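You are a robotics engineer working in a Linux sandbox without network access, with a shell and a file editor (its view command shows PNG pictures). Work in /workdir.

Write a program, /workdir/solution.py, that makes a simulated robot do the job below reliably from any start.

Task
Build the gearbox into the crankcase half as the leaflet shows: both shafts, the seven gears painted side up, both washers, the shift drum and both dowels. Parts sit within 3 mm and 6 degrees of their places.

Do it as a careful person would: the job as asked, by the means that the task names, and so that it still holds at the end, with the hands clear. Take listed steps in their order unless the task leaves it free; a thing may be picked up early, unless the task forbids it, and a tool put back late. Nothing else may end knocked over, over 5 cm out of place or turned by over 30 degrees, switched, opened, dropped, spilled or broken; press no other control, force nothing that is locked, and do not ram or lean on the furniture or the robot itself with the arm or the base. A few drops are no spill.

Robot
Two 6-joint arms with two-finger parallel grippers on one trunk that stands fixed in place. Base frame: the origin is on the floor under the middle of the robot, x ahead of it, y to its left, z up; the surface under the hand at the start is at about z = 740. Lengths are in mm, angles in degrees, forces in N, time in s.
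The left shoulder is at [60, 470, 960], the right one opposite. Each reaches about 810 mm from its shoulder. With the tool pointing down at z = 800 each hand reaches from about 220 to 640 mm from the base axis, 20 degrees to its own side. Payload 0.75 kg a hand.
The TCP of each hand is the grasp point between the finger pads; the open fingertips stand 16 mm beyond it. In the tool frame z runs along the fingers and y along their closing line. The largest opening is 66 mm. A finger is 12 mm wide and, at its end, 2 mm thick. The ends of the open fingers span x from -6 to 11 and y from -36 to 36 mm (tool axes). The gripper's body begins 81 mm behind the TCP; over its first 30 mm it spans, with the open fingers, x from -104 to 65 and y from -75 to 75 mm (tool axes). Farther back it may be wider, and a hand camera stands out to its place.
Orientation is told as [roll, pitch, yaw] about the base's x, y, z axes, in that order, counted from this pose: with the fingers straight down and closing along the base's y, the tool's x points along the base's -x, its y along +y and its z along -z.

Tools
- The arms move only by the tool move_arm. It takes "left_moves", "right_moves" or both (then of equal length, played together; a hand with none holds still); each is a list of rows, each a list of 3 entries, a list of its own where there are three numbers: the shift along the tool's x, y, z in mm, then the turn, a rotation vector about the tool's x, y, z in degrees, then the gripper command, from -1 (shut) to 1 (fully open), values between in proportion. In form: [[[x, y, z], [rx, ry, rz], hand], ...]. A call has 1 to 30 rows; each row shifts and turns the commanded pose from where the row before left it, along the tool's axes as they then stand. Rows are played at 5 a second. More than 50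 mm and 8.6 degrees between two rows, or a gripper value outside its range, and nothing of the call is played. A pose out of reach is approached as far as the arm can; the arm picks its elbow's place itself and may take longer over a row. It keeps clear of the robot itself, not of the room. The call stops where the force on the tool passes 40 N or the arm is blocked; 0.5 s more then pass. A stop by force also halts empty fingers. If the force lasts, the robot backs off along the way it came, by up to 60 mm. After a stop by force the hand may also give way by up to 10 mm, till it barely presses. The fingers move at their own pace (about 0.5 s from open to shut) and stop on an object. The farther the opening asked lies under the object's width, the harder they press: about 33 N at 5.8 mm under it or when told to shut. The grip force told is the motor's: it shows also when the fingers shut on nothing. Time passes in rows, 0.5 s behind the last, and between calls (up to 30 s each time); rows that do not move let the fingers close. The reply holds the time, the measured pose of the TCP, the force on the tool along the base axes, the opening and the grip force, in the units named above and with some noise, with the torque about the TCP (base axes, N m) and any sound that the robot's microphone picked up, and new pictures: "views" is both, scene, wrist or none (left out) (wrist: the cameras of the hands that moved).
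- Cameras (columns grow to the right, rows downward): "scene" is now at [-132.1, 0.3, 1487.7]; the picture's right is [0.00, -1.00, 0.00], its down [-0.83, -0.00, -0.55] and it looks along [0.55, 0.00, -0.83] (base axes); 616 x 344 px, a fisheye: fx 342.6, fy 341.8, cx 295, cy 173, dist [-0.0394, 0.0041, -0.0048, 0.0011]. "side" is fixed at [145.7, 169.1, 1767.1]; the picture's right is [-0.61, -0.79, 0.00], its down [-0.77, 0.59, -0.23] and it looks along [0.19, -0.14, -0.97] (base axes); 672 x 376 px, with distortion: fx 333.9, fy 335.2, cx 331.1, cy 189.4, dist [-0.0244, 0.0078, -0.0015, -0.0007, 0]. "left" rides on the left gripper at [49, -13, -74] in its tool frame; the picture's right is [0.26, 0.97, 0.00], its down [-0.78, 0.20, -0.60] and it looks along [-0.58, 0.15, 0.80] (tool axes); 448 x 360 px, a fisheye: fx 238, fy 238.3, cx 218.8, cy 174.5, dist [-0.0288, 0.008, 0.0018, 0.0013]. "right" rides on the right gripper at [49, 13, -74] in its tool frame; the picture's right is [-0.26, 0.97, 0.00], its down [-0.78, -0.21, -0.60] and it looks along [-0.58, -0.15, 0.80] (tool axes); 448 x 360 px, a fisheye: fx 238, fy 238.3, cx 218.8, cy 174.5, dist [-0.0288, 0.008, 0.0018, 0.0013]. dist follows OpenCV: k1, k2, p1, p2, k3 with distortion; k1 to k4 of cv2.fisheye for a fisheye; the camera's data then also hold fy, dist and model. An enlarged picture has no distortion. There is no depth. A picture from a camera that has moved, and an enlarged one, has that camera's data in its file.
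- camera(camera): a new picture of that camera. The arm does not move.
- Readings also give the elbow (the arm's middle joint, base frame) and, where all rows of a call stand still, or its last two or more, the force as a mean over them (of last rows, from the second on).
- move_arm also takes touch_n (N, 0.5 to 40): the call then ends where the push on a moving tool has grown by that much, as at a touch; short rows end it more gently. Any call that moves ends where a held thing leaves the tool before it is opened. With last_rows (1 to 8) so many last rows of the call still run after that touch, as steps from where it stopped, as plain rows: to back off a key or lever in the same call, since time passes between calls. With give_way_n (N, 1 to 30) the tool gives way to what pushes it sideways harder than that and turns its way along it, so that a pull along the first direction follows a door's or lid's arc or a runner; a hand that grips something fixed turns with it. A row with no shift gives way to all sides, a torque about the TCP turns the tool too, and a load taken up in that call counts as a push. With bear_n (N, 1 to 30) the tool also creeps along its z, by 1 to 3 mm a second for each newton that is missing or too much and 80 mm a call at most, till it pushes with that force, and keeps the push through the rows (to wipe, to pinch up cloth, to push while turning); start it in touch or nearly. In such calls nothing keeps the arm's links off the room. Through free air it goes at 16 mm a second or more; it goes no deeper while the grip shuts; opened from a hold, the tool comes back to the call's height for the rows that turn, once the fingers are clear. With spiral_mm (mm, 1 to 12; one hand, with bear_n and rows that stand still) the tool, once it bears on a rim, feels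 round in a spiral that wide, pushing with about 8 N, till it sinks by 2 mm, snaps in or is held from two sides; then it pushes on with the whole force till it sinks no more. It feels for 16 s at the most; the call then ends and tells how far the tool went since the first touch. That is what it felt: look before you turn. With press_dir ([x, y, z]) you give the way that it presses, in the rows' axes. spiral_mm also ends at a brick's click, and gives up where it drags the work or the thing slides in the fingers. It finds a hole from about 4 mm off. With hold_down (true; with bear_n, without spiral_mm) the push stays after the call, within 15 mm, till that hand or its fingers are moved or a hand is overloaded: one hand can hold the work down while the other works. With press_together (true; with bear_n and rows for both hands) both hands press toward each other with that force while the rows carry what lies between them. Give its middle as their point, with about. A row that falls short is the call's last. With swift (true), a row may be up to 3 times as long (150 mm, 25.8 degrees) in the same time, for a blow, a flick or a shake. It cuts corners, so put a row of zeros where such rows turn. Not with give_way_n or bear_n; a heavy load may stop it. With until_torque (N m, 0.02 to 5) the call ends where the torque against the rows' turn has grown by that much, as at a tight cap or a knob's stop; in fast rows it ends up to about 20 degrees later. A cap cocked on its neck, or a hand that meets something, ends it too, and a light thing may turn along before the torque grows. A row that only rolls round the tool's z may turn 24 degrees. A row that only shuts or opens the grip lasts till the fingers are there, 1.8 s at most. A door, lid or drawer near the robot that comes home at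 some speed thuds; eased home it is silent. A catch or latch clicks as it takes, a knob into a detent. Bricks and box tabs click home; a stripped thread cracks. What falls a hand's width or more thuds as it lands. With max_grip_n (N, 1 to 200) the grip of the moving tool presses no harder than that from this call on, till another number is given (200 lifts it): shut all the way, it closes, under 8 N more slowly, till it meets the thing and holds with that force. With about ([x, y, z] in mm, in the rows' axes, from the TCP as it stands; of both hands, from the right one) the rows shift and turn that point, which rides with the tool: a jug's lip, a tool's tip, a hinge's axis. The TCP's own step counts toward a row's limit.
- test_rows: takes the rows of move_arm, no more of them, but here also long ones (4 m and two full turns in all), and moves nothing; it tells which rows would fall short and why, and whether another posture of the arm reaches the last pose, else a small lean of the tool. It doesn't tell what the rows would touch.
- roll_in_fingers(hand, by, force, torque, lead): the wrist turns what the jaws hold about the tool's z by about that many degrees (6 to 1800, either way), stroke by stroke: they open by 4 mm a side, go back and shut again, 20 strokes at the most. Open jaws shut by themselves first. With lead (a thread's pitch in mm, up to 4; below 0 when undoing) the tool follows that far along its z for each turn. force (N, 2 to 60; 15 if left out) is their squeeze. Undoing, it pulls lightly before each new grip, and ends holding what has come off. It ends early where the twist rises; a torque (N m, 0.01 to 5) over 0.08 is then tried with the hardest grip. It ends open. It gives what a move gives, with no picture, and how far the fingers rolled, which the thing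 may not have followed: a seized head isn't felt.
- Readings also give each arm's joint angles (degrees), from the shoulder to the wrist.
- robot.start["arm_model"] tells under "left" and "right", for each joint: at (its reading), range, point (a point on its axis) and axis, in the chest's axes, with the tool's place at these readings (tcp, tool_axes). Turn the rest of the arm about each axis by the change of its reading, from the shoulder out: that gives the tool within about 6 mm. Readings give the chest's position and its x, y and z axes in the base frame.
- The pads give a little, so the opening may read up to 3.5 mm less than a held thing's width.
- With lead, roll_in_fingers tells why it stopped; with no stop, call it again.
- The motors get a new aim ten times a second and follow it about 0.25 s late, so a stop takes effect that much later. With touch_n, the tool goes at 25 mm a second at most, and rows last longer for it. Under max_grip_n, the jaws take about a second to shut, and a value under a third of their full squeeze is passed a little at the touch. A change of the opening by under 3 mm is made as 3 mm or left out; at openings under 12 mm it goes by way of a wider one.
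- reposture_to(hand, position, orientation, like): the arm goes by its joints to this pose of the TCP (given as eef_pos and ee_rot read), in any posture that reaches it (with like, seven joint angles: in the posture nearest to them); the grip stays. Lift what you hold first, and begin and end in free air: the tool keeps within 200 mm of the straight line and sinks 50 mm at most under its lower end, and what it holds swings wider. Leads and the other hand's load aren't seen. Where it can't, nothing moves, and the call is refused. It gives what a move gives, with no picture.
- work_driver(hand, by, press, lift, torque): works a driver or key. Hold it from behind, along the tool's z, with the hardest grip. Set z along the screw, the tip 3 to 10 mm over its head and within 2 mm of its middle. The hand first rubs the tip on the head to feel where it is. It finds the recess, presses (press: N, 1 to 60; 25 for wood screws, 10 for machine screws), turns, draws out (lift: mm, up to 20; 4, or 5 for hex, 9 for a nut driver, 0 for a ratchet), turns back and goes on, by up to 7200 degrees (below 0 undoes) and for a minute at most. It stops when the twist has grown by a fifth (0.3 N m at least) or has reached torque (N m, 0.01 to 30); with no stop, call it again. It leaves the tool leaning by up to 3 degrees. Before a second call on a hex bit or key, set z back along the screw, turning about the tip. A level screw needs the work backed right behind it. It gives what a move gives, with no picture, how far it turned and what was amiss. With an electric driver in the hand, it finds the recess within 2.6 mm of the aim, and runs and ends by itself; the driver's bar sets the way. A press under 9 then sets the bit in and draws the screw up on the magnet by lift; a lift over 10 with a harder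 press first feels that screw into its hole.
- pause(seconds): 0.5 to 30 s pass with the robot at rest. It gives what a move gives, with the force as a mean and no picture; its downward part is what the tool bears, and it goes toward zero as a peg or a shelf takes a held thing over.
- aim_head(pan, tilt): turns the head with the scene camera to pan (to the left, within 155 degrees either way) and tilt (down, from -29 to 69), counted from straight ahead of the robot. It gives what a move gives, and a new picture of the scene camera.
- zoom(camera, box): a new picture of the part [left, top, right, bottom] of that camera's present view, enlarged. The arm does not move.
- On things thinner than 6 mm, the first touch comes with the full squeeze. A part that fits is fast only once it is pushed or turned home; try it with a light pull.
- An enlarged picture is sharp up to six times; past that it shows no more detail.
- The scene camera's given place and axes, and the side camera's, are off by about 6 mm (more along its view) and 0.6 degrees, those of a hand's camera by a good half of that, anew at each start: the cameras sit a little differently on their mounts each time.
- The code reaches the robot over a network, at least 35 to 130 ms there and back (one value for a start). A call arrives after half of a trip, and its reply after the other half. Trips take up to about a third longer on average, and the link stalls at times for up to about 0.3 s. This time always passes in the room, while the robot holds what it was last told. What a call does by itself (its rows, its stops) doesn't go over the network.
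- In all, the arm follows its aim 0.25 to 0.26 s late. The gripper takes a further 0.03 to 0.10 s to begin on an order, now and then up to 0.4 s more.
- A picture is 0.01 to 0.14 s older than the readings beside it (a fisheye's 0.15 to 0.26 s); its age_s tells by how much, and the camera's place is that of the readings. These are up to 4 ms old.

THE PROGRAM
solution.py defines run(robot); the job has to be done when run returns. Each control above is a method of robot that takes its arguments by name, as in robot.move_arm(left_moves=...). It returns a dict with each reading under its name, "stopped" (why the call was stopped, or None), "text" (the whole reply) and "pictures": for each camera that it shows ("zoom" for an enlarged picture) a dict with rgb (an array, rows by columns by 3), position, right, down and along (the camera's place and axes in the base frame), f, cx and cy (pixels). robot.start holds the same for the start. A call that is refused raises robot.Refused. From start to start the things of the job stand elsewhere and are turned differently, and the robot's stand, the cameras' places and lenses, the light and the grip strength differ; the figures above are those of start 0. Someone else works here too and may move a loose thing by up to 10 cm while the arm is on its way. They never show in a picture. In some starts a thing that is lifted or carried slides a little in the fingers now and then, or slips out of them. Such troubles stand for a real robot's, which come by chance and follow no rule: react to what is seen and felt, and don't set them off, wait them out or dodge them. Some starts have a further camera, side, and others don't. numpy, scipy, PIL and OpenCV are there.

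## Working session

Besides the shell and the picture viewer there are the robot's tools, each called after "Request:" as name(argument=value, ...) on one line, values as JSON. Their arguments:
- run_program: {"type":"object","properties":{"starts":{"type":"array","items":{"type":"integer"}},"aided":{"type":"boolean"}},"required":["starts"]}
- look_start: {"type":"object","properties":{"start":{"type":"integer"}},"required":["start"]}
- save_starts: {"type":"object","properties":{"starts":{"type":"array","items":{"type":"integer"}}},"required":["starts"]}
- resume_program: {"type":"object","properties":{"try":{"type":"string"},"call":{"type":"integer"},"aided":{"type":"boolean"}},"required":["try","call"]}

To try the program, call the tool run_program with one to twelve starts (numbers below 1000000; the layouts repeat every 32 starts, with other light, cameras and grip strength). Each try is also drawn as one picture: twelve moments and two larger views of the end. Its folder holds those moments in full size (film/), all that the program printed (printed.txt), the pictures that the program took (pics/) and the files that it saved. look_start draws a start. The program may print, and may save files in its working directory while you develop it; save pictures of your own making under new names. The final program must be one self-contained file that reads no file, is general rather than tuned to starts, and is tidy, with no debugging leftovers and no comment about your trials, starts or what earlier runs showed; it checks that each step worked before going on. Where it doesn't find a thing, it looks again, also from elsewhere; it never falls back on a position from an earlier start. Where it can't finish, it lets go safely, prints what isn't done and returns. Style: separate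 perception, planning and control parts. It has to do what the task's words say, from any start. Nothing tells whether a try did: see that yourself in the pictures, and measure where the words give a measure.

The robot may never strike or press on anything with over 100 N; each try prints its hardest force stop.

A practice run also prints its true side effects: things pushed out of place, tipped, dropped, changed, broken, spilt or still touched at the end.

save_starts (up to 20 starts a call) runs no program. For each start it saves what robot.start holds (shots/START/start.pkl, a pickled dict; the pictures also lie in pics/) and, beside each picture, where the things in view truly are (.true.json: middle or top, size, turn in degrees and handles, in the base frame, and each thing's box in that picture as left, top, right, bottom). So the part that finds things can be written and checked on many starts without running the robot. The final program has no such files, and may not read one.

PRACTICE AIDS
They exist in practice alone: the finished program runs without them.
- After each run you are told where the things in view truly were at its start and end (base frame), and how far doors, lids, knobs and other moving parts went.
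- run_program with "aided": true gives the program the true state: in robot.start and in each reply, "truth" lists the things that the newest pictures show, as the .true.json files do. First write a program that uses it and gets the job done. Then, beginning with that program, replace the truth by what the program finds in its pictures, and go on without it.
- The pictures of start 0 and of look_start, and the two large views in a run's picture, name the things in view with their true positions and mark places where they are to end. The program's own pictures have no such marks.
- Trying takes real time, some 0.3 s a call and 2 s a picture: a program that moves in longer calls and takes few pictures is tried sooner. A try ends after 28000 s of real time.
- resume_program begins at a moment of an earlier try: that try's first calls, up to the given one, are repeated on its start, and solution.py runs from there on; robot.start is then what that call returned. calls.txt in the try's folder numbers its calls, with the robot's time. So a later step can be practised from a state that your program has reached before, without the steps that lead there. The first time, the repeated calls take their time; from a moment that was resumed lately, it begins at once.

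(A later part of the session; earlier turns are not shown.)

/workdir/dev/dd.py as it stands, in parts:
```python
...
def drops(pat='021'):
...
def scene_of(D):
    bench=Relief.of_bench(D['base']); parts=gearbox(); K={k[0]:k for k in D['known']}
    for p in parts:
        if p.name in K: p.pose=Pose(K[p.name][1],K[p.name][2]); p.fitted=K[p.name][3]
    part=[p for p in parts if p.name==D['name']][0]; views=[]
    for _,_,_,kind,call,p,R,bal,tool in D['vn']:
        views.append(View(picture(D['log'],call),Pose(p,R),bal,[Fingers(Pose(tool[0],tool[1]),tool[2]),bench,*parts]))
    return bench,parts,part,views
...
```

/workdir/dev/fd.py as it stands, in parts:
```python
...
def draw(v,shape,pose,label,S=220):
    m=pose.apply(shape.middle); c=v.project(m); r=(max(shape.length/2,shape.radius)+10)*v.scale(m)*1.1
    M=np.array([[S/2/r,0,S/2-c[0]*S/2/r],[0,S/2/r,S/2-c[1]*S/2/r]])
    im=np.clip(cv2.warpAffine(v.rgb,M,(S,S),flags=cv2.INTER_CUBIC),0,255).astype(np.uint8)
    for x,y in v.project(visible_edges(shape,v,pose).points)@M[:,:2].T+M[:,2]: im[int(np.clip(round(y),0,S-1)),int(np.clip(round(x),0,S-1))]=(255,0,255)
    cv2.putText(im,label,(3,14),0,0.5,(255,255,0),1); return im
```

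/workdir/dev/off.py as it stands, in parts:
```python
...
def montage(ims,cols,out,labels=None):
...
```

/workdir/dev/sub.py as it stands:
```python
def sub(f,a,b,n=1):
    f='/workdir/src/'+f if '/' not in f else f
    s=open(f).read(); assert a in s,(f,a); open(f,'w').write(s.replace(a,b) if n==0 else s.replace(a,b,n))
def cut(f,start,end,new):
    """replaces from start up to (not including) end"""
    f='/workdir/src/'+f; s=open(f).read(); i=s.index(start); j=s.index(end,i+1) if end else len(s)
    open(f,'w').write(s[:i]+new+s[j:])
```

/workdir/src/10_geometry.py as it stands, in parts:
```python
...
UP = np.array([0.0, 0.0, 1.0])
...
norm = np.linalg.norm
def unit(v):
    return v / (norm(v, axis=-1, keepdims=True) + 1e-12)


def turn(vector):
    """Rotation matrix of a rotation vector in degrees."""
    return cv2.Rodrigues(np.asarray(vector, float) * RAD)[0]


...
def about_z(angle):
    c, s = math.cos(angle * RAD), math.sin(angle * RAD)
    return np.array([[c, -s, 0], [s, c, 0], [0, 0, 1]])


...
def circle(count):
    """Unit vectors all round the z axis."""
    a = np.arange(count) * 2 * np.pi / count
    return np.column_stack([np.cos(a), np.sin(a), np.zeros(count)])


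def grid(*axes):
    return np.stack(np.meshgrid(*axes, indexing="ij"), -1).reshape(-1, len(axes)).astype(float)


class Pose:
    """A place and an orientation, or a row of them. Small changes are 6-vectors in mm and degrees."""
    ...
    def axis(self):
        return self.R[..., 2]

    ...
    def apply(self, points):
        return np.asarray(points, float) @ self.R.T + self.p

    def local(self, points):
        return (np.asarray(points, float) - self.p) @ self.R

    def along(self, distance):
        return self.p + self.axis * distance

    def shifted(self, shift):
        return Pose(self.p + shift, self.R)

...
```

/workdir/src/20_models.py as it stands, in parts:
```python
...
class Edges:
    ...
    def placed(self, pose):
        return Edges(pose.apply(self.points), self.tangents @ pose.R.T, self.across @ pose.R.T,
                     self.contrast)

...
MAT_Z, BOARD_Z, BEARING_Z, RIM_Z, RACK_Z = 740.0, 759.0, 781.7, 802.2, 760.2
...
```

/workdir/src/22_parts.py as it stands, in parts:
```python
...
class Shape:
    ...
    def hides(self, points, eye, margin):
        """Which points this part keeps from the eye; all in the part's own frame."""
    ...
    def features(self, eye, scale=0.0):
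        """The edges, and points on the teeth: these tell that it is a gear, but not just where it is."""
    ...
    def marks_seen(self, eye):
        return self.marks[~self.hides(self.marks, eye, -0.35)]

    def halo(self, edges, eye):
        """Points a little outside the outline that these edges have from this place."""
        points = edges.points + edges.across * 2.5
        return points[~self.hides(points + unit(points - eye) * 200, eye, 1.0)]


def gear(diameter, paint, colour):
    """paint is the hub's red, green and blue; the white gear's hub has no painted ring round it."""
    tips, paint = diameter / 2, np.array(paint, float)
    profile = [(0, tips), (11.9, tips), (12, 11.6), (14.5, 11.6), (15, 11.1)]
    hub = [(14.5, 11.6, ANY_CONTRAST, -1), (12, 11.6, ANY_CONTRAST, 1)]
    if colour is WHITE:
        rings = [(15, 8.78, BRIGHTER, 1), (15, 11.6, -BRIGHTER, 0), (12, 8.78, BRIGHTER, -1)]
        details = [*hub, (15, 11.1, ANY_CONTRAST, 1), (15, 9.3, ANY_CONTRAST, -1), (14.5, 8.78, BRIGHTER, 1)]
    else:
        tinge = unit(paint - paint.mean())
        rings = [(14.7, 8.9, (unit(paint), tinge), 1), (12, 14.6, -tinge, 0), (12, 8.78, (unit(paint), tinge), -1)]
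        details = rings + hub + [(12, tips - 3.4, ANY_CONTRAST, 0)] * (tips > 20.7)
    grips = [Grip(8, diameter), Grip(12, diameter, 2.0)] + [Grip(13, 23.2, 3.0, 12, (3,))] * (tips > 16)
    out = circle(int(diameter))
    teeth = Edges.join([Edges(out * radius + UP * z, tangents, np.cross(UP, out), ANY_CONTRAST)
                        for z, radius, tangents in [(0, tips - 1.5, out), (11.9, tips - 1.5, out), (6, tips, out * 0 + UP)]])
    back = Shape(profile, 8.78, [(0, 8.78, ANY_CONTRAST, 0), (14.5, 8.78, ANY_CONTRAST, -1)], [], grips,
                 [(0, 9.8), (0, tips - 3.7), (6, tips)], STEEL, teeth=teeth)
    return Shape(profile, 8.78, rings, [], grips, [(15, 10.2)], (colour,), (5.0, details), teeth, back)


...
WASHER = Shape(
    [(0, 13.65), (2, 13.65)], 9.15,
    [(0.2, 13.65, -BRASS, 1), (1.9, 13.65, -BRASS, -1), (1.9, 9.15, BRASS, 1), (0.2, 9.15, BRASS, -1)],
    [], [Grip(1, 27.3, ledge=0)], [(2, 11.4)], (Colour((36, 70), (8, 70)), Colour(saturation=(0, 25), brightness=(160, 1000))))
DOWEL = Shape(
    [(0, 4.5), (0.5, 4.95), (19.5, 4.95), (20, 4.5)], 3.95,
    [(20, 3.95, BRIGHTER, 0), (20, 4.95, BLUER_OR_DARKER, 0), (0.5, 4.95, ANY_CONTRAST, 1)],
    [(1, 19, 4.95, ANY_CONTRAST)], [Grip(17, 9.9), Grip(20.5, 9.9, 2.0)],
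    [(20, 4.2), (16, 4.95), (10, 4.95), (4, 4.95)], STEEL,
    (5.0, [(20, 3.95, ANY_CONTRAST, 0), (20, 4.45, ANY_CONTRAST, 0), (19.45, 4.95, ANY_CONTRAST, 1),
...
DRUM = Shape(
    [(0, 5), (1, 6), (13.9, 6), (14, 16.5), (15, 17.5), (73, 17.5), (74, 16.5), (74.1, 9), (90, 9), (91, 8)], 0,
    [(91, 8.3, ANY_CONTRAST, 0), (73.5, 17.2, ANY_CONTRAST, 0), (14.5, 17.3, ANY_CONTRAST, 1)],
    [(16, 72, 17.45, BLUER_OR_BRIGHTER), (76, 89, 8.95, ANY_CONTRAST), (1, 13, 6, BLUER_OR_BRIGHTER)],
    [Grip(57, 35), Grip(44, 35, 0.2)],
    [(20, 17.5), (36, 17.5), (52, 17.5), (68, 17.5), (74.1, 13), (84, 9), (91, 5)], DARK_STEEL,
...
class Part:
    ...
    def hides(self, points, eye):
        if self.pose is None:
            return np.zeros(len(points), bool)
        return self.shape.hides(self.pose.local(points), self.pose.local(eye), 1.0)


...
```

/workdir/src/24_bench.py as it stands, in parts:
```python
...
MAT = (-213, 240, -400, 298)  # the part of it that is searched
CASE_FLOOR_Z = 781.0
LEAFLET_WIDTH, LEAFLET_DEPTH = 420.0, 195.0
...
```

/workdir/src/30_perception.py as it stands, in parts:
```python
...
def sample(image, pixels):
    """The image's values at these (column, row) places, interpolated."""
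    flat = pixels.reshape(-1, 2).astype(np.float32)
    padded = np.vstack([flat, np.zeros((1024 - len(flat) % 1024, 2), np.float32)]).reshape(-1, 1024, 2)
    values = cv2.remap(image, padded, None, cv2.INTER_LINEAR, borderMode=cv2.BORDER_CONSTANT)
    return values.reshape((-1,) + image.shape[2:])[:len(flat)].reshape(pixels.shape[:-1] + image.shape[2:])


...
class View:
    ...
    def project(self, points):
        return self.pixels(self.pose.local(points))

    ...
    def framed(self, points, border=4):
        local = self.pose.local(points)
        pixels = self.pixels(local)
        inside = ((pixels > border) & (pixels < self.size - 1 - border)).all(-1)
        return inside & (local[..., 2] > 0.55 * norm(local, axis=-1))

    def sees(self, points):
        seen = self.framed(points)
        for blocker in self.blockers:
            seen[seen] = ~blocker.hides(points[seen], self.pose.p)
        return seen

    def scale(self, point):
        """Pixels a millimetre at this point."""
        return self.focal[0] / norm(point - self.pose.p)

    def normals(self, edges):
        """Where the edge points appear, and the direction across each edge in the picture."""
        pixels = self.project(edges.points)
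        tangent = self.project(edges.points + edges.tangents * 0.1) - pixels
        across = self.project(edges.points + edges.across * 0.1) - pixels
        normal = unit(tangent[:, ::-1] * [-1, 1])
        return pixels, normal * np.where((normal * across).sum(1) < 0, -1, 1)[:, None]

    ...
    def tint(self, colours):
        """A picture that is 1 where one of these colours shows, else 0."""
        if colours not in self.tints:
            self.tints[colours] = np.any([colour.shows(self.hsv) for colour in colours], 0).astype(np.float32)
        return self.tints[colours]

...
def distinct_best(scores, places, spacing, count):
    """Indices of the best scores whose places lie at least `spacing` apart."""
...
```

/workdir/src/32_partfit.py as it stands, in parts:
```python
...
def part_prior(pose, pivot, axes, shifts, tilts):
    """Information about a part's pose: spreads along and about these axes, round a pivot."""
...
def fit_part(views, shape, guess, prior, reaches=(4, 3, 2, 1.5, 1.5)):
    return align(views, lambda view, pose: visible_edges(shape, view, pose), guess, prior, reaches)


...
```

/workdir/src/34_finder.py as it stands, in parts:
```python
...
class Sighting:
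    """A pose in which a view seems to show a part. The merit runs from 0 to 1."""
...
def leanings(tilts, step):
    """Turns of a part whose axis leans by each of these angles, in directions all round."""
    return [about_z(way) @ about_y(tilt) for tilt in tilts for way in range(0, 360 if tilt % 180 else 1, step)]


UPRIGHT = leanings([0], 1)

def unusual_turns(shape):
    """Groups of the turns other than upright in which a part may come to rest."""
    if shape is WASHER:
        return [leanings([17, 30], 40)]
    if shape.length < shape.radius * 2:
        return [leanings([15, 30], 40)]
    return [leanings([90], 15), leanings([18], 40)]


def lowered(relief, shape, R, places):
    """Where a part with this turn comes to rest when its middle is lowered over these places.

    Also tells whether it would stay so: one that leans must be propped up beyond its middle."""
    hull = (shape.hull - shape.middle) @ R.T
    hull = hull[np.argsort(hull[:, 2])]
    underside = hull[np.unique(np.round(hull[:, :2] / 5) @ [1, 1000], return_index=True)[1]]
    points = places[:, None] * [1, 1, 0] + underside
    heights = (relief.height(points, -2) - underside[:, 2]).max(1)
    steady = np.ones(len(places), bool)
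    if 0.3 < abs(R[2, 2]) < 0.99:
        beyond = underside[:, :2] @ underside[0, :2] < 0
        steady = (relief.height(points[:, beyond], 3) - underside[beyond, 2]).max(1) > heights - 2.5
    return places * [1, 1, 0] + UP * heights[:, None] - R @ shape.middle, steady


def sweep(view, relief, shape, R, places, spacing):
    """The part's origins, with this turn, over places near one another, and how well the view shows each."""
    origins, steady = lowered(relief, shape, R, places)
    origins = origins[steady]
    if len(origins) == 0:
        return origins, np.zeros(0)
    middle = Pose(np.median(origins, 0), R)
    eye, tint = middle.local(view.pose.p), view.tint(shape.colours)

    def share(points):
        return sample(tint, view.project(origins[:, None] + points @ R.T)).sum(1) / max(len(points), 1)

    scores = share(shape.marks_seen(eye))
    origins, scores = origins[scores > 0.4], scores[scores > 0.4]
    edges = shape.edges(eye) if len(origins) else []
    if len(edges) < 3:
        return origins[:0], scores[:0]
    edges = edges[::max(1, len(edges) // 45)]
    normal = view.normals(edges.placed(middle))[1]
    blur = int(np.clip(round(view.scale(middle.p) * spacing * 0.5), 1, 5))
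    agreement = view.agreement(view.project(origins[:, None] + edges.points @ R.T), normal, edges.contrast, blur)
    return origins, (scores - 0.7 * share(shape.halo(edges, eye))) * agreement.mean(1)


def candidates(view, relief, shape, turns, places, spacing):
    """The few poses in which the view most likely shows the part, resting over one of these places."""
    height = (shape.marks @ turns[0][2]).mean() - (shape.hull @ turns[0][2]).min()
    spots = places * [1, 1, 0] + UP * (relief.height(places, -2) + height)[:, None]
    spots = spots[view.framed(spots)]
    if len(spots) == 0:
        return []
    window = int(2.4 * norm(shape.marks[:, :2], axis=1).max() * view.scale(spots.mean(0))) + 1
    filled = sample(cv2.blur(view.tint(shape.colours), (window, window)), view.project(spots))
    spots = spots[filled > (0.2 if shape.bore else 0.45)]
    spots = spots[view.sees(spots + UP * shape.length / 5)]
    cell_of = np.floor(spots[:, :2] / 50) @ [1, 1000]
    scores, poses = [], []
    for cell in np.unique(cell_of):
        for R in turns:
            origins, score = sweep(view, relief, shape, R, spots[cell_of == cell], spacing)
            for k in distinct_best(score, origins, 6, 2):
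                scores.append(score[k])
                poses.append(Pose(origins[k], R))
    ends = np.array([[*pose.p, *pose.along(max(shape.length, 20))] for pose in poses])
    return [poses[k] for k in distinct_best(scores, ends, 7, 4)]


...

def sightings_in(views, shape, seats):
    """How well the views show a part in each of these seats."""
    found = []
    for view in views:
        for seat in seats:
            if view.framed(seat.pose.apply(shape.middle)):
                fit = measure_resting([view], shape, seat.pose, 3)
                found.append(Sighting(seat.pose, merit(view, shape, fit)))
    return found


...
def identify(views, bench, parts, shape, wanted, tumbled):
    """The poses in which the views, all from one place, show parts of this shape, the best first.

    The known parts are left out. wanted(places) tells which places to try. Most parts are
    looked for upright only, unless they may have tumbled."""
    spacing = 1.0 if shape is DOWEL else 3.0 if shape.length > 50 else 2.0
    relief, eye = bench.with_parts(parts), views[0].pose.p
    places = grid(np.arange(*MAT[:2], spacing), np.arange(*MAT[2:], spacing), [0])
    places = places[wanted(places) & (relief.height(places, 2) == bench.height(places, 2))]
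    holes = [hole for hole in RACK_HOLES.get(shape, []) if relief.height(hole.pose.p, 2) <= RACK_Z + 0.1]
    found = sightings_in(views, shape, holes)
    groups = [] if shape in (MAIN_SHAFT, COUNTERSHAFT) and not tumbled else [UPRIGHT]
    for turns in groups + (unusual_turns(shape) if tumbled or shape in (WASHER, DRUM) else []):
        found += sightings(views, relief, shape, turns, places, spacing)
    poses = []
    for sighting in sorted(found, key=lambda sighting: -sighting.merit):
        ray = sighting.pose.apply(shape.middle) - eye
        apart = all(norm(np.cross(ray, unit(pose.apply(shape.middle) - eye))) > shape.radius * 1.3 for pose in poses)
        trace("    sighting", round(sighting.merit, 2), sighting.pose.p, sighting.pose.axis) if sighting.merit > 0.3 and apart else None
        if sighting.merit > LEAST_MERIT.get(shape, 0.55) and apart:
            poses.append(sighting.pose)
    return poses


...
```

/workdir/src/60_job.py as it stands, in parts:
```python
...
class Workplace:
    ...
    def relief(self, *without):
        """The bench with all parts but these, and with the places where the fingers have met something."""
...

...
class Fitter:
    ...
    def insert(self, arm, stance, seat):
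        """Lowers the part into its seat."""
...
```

```bash
cd /workdir && python3 - <<'EOF'
import sys; sys.path.insert(0,'dev')
from sub import *
cut('34_finder.py','def unusual_turns','def lowered','''def resting_turns(shape, tumbled):
    """Groups of the turns in which a part is looked for. One that may have tumbled can lie any way."""
    if shape.slender:
        lying = [leanings([90], 15), leanings([18], 40)]
        if not tumbled:
            return [UPRIGHT] + lying if shape is DRUM else [UPRIGHT] * (shape is DOWEL)
        return [UPRIGHT] + lying + [leanings([40, 60, 75], 20), leanings([105, 120], 20)] * (shape is not DOWEL)
    slight = [UPRIGHT, leanings([17, 30], 40)]
    if not tumbled:
        return slight if shape is WASHER else [UPRIGHT]
    turned_over = [leanings([180], 1), leanings([90, 110, 130], 24), leanings([150, 165], 40)]
    return slight + [leanings([50, 70], 24)] + turned_over * (shape is not WASHER)


''')
cut('34_finder.py','def sweep','def sightings_in','''def wariness(pose):
    """How much it speaks against a part that its colour goes on round it; the crankcase is of steel too."""
    return 0.3 if pose.p[2] > BOARD_Z + 15 else 0.7


def sweep(view, relief, shape, R, places, spacing):
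    """The part's origins, with this turn, over places near one another, and how well the view shows each."""
    origins, steady = lowered(relief, shape, R, places)
    origins = origins[steady]
    if len(origins) == 0:
        return origins, np.zeros(0)
    middle = Pose(np.median(origins, 0), R)
    eye = middle.local(view.pose.p)
    side = shape.side(eye)

    def share(points):
        return sample(view.tint(side.colours), view.project(origins[:, None] + points @ R.T)).sum(1) / max(len(points), 1)

    scores = share(side.marks_seen(eye))
    origins, scores = origins[scores > 0.4], scores[scores > 0.4]
    edges = shape.features(eye) if len(origins) else []
    if len(edges) < 3:
        return origins[:0], scores[:0]
    edges = edges[::max(1, len(edges) // 45)]
    normal = view.normals(edges.placed(middle))[1]
    blur = int(np.clip(round(view.scale(middle.p) * spacing * 0.5), 1, 5))
    agreement = view.agreement(view.project(origins[:, None] + edges.points @ R.T), normal, edges.contrast, blur)
    return origins, (scores - wariness(middle) * share(shape.halo(eye))) * all_round(agreement, normal)


def all_round(values, normal):
    """The mean of these values of edge points, made less if the edges that face some way fall behind."""
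    weights = np.maximum(normal @ circle(6)[:, :2].T, 0) ** 4
    weights = weights[:, weights.sum(0) > 1]
    return 0.65 * values.mean(-1) + 0.35 * (values @ (weights / weights.sum(0))).min(-1, initial=1)


def candidates(view, relief, shape, turns, places, spacing):
    """The few poses in which the view most likely shows the part, resting over one of these places."""
    side = shape.side(turns[0][2] * 1000)
    height = (side.marks @ turns[0][2]).mean() - (shape.hull @ turns[0][2]).min()
    spots = places * [1, 1, 0] + UP * (relief.height(places, -2) + height)[:, None]
    spots = spots[view.framed(spots)]
    if len(spots) == 0:
        return []
    window = int(2.4 * norm(side.marks[:, :2], axis=1).max() * view.scale(spots.mean(0))) + 1
    filled = sample(cv2.blur(view.tint(side.colours), (window, window)), view.project(spots))
    spots = spots[filled > (0.15 if shape.bore else 0.45)]
    spots = spots[view.sees(spots + UP * shape.length / 5)]
    cell_of = np.floor(spots[:, :2] / 50) @ [1, 1000]
    scores, poses = [], []
    for cell in np.unique(cell_of):
        for R in turns:
            origins, score = sweep(view, relief, shape, R, spots[cell_of == cell], spacing)
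            for k in distinct_best(score, origins, 6, 2):
                scores.append(score[k])
                poses.append(Pose(origins[k], R))
    ends = np.array([[*pose.p, *pose.along(max(shape.length, 20))] for pose in poses])
    return [poses[k] for k in distinct_best(scores, ends, 7, 4)]


def sharpened(view, relief, shape, pose):
    """The best pose near this one, for a part that lies or leans."""
    places = pose.apply(shape.middle) + grid(range(-5, 6), range(-5, 6), [0])
    level, best = unit(np.cross(UP, pose.axis)), (0, pose)
    flat = shape.slender and abs(pose.axis[2]) < 0.2
    for yaw, tilt in grid([-6, -3, 0, 3, 6], [0]) if flat else grid([-8, 0, 8] / norm(pose.axis[:2]) ** 0.5, [-5, 0, 5]):
        R = about_z(yaw) @ turn(level * tilt) @ pose.R
        origins, scores = sweep(view, relief, shape, R, places, 1)
        if scores.max(initial=0) > best[0]:
            best = (scores.max(), Pose(origins[scores.argmax()], R))
    return best[1]


def fit_resting(view, relief, shape, pose):
    """Fits the part to the view, keeping it on what it rests on."""
    lean = 0.3 if abs(pose.axis[2]) > 0.999 else 1.5 if shape.length > 50 else 6
    if lean > 1 and shape is not WASHER:
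        pose = sharpened(view, relief, shape, pose)
    for reaches in ((5, 4, 3), (2, 1.5, 1.5)):
        prior = part_prior(pose, pose.apply(shape.middle), np.eye(3), (5, 5, 1), (lean, lean, 6))
        fit = fit_part([view], shape, pose, prior, reaches)
        middle = fit.pose.apply(shape.middle)
        sink = lowered(relief, shape, fit.pose.R, middle[None])[0][0, 2] - fit.pose.p[2]
        pose = fit.pose.shifted((middle - view.pose.p) * np.clip(sink, -4, 4) / (middle - view.pose.p)[2])
    fit.pose = pose
    return fit


def likeness(view, shape, pose):
    """From 0 to 1, how much of the part's edges and colour the view shows in this pose."""
    def share(points):
        points = pose.apply(points)
        tints = sample(view.tint(side.colours), view.project(points[view.sees(points)]))
        return tints.sum() / (len(tints) + 0.1)

    eye = pose.local(view.pose.p)
    side, whole = shape.side(eye), shape.features(eye, view.scale(pose.p)).placed(pose)
    edges = whole[view.sees(whole.points)]
    if len(edges) < 3:
        return 0.0
    pixels, normal = view.normals(edges)
    coarseness = max(1, view.scale(pose.p) / 2.5)
    near = pixels + normal * (np.array([-0.7, 0, 0.7]) * coarseness)[:, None, None]
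    agreement = view.agreement(near, normal, edges.contrast, min(2, round(coarseness))).max(0)
    shown = all_round(np.clip((agreement - 0.1) / 0.25, 0, 1), normal) * len(edges)
    colour = share(side.marks_seen(eye)) - wariness(pose) * share(shape.halo(eye))
    return shown / (0.3 * len(edges) + 0.7 * len(whole) + 10) * np.clip(colour / 0.7, 0, 1)


def merit(view, shape, fit):
    """From 0 to 1, how sure it is that the view shows the part as it was fitted."""
    return math.sqrt(fit.share * likeness(view, shape, fit.pose))


def sightings(views, relief, shape, turns, places, spacing):
    """Where the views seem to show a part with one of these turns, resting over one of these places."""
    found = []
    for view in views:
        for pose in candidates(view, relief, shape, turns, places, spacing):
            fit = fit_resting(view, relief, shape, pose)
            if lowered(relief, shape, fit.pose.R, fit.pose.apply(shape.middle)[None])[1][0]:
                handicap = 0.03 * (len(turns) > 1) + (fit.pose.apply(shape.hull)[:, 2].min() - MAT_Z) / 1000
                found.append(Sighting(fit.pose, merit(view, shape, fit) - handicap))
    return found


''')
cut('34_finder.py','    groups = [] if shape in','    poses = []\n    for sighting','''    for turns in resting_turns(shape, tumbled):
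        found += sightings(views, relief, shape, turns, places, spacing)
''')
cut('22_parts.py','    def halo(self','def gear(','''    def halo(self, eye):
        """Points a little outside the outline that the part has from this place."""
        edges = self.edges(eye)
        points = edges.points + edges.across * 2.5
        if self.teeth:
            points = circle(24) * (self.radius + 2.5) + self.middle
        return points[~self.hides(points + unit(points - eye) * 200, eye, 1.0)]


''')
sub('24_bench.py','CASE_FLOOR_Z = 781.0','CASE_FLOOR_Z = 780.0')
EOF
sed -i 's/(\[-8, 0, 8\] \/ norm/(np.array([-8, 0, 8]) \/ norm/' src/34_finder.py; time OMP_NUM_THREADS=1 python3 dev/d2.py | grep -v "t0 \[0 -*[03]"
```

```text
1:187 yellow gear t0 [-53 90 810.] | 0.76 e0.8 t0 (F0.57 [-73 -9 817.] t92) 11s | 0.81 e1.0 t0 (F0.61 [-69 55 826.] t89) 12s
1:267 green gear t0 [-44 -1 788.] | 0.74 e1.2 t0 (F0.47 [37 -77 789.] t170) 15s | 0.69 e0.9 t0 (F0.62 [-72 -29 823.] t83) 11s
1:353 blue gear t0 [-45 -20 788.] | 0.78 e0.9 t0 (F0.56 [-17 57 804.] t84) 13s | 0.81 e0.9 t0 (F0.59 [-70 40 820.] t88) 13s
1:410 white gear t0 [-66 17 810.] | 0.72 e0.9 t180 (F0.72 [19 64 799.] t92) 16s | 0.69 e1.1 t180 (F0.59 [-96 36 765.] t90) 20s
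1:466 orange gear t180 [-46 -19 787.] | 0.80 e1.3 t180 (F0.60 [-71 37 819.] t90) 11s | 0.72 e1.1 t180 (F0.62 [-70 38 819.] t85) 11s
1:595 countershaft t0 [-15 -89 781.] | 0.59 e1.0 t4 8s | 0.62 e1.3 t5 9s
1:654 main shaft's t0 [-16 -92 781.] | 0.58 e0.6 t0 8s | 0.65 e0.9 t3 6s
1:686 main shaft's t2 [1 2 831.] | MISS (F0.39 [-49 -21 781.] t0) 10s | MISS (F0.31 [1 34 798.] t67) 10s
1:711 shift drum t92 [52 -44 798.] | 0.50 e0.8 t91 8s | 0.75 e1.9 t94 9s
1:738 left dowel t90 [-166 82 745.] | 0.42 e2.0 t82 (F0.30 [-77 45 811.] t30) 9s | MISS (F0.38 [-80 43 811.] t34) 7s
1:767 right dowel t90 [-61 -195 755.] | MISS (F0.36 [11 -121 802.] t34) 14s | 0.40 e2.6 t86 (F0.41 [54 -88 787.] t101) 6s
13:233 green gear t0 [-42 -7 788.] | 0.73 e0.7 t0 (F0.61 [-53 -35 801.] t105) 16s | 0.71 e0.5 t0 (F0.61 [-72 -53 823.] t84) 15s
13:285 blue gear t0 [7 89 793.] | 0.78 e0.8 t0 (F0.49 [-20 58 803.] t88) 13s | 0.75 e0.8 t0 (F0.46 [24 63 803.] t90) 10s
13:334 white gear t54 [-102 -9 755.] | MISS (F0.70 [-96 -14 754.] t105) 22s | 0.73 e0.4 t55 (F0.53 [4 61 798.] t144) 16s
13:875 purple gear t0 [-42 -86 788.] | MISS (F0.58 [-94 -13 761.] t109) 14s | 0.72 e0.6 t0 (F0.63 [12 -114 823.] t80) 10s
13:1538 shift drum t0 [38 -78 813.] | MISS 7s | MISS 9s
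13:1564 shift drum t68 [46 -78 808.] | 0.43 e6.9 t128 13s | MISS (F0.48 [47 -75 815.] t129) 12s
13:1590 left dowel t90 [-133 20 745.] | MISS (F0.37 [-77 -36 812.] t13) 13s | MISS (F0.37 [-82 39 803.] t29) 14s
3:721 purple gear t0 [-42 7 788.] | 0.73 e0.5 t0 (F0.61 [-70 44 823.] t89) 12s | 0.74 e0.6 t0 (F0.62 [-69 40 823.] t86) 12s
3:744 purple gear t0 [-39 5 788.] | 0.70 e2.4 t8 (F0.62 [-69 44 823.] t85) 15s | 0.77 e1.0 t0 (F0.62 [-70 35 823.] t85) 14s
3:868 countershaft t2 [0 -39 846.] | MISS 9s | MISS (F0.31 [-68 -106 806.] t29) 10s
3:1056 shift drum t0 [38 -78 813.] | MISS 15s | MISS (F0.38 [5 42 821.] t44) 17s
3:1085 shift drum t0 [38 -78 813.] | MISS (F0.40 [39 -78 826.] t0) 13s | MISS (F0.77 [37 -78 822.] t1) 15s
3:1153 left dowel t0 [-71 37 812.] | 0.60 e1.9 t7 (F0.41 [-62 100 813.] t21) 19s | 0.34 e5.7 t21 (F0.40 [-78 -35 812.] t19) 19s
3:1180 left dowel t90 [-24 111 785.] | 0.39 e0.9 t95 (F0.41 [-77 129 769.] t0) 17s | 0.44 e1.7 t79 (F0.40 [-19 66 796.] t20) 16s
8:451 blue gear t50 [-51 31 798.] | MISS (F0.58 [-51 -1 799.] t103) 14s | 0.67 e0.5 t49 (F0.64 [-54 59 798.] t93) 13s
8:506 orange gear t180 [-36 -1 787.] | 0.67 e1.0 t180 (F0.48 [37 -76 790.] t165) 14s | 0.67 e0.8 t180 (F0.59 [-72 -30 819.] t85) 13s
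8:562 purple gear t162 [34 43 790.] | MISS (F0.62 [-36 -1 788.] t180) 13s | 0.63 e2.7 t180 (F0.65 [-35 -2 789.] t172) 13s
8:631 main shaft's t180 [-48 -32 781.] | 0.66 e0.5 t0 (F0.31 [-36 0 781.] t0) 7s | MISS (F0.31 [-68 -105 808.] t34) 7s
8:659 shift drum t90 [-102 -306 758.] | 0.47 e0.8 t92 6s | 0.57 e0.9 t90 5s
8:684 left dowel t90 [-50 -201 745.] | MISS (F0.64 [-63 100 813.] t24) 15s | MISS 0s
real	9m11.040s
user	16m55.419s
sys	0m2.958s
```

```bash
cd /workdir && cat > dev/d4.py <<'EOF'
exec(open('/workdir/dev/dd.py').read())
ims=[]
for D in drops():
    if D['t'] is None or 'dowel' not in D['name'] or D['t']['tilt']<80 or (D['run'],D['call']) in [('3',1203),('13',1618)]: continue
    bench,parts,part,views=scene_of(D); sh=part.shape
    for v in views:
        if not v.framed(D['mid']): continue
        fits=[fit_part([v],sh,p,part_prior(p,D['mid'],np.eye(3),(1,1,1),(1,1,6))) for p in [Pose(D['mid']-R@sh.middle,R) for R in leanings([90],10)]]
        f=max(fits,key=lambda f:merit(v,sh,f)); eye=f.pose.local(v.pose.p); hsv=sample(v.hsv,v.project(f.pose.apply(sh.marks_seen(eye))))
        print(D['run'],D['call'],'m',f.matched,f.expected,'like %.2f'%likeness(v,sh,f.pose),'col %.2f'%sample(v.tint(sh.colours),v.project(f.pose.apply(sh.marks_seen(eye)))).mean(),'hsv',np.median(hsv,0),'scale %.1f'%v.scale(f.pose.p))
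        ims.append(draw(v,sh,f.pose,f"{D['run']}:{D['call']}",280))
montage(ims,6,'d3.png')
EOF
OMP_NUM_THREADS=1 python3 dev/d4.py
```

```text
1 738 m 36 98 like 0.42 col 0.74 hsv [187.66   0.07 103.16] scale 1.3
1 738 m 58 98 like 0.47 col 0.70 hsv [210.55   0.08 129.14] scale 1.5
1 738 m 64 98 like 0.33 col 0.51 hsv [210.65   0.15  88.77] scale 3.3
1 767 m 50 98 like 0.41 col 0.67 hsv [28.72  0.25 94.59] scale 1.3
1 767 m 43 87 like 0.41 col 0.69 hsv [ 30.15   0.22 105.52] scale 1.5
1 767 m 57 93 like 0.55 col 0.74 hsv [ 29.65   0.19 116.95] scale 3.5
13 1590 m 51 98 like 0.37 col 0.69 hsv [179.53   0.11  84.47] scale 1.3
13 1590 m 46 98 like 0.36 col 0.60 hsv [211.83   0.1  106.94] scale 1.5
13 1590 m 46 98 like 0.34 col 0.68 hsv [38.06  0.13 78.93] scale 3.3
3 1180 m 45 99 like 0.52 col 1.00 hsv [ 27.75   0.12 136.69] scale 1.5
3 1180 m 47 98 like 0.52 col 1.00 hsv [ 25.94   0.1  153.19] scale 1.5
3 1180 m 39 98 like 0.47 col 1.00 hsv [ 28.16   0.12 113.39] scale 3.3
8 684 m 47 98 like 0.33 col 0.98 hsv [28.18  0.14 66.87] scale 1.5
8 684 m 52 88 like 0.40 col 0.77 hsv [25.19  0.2  63.5 ] scale 3.3
```

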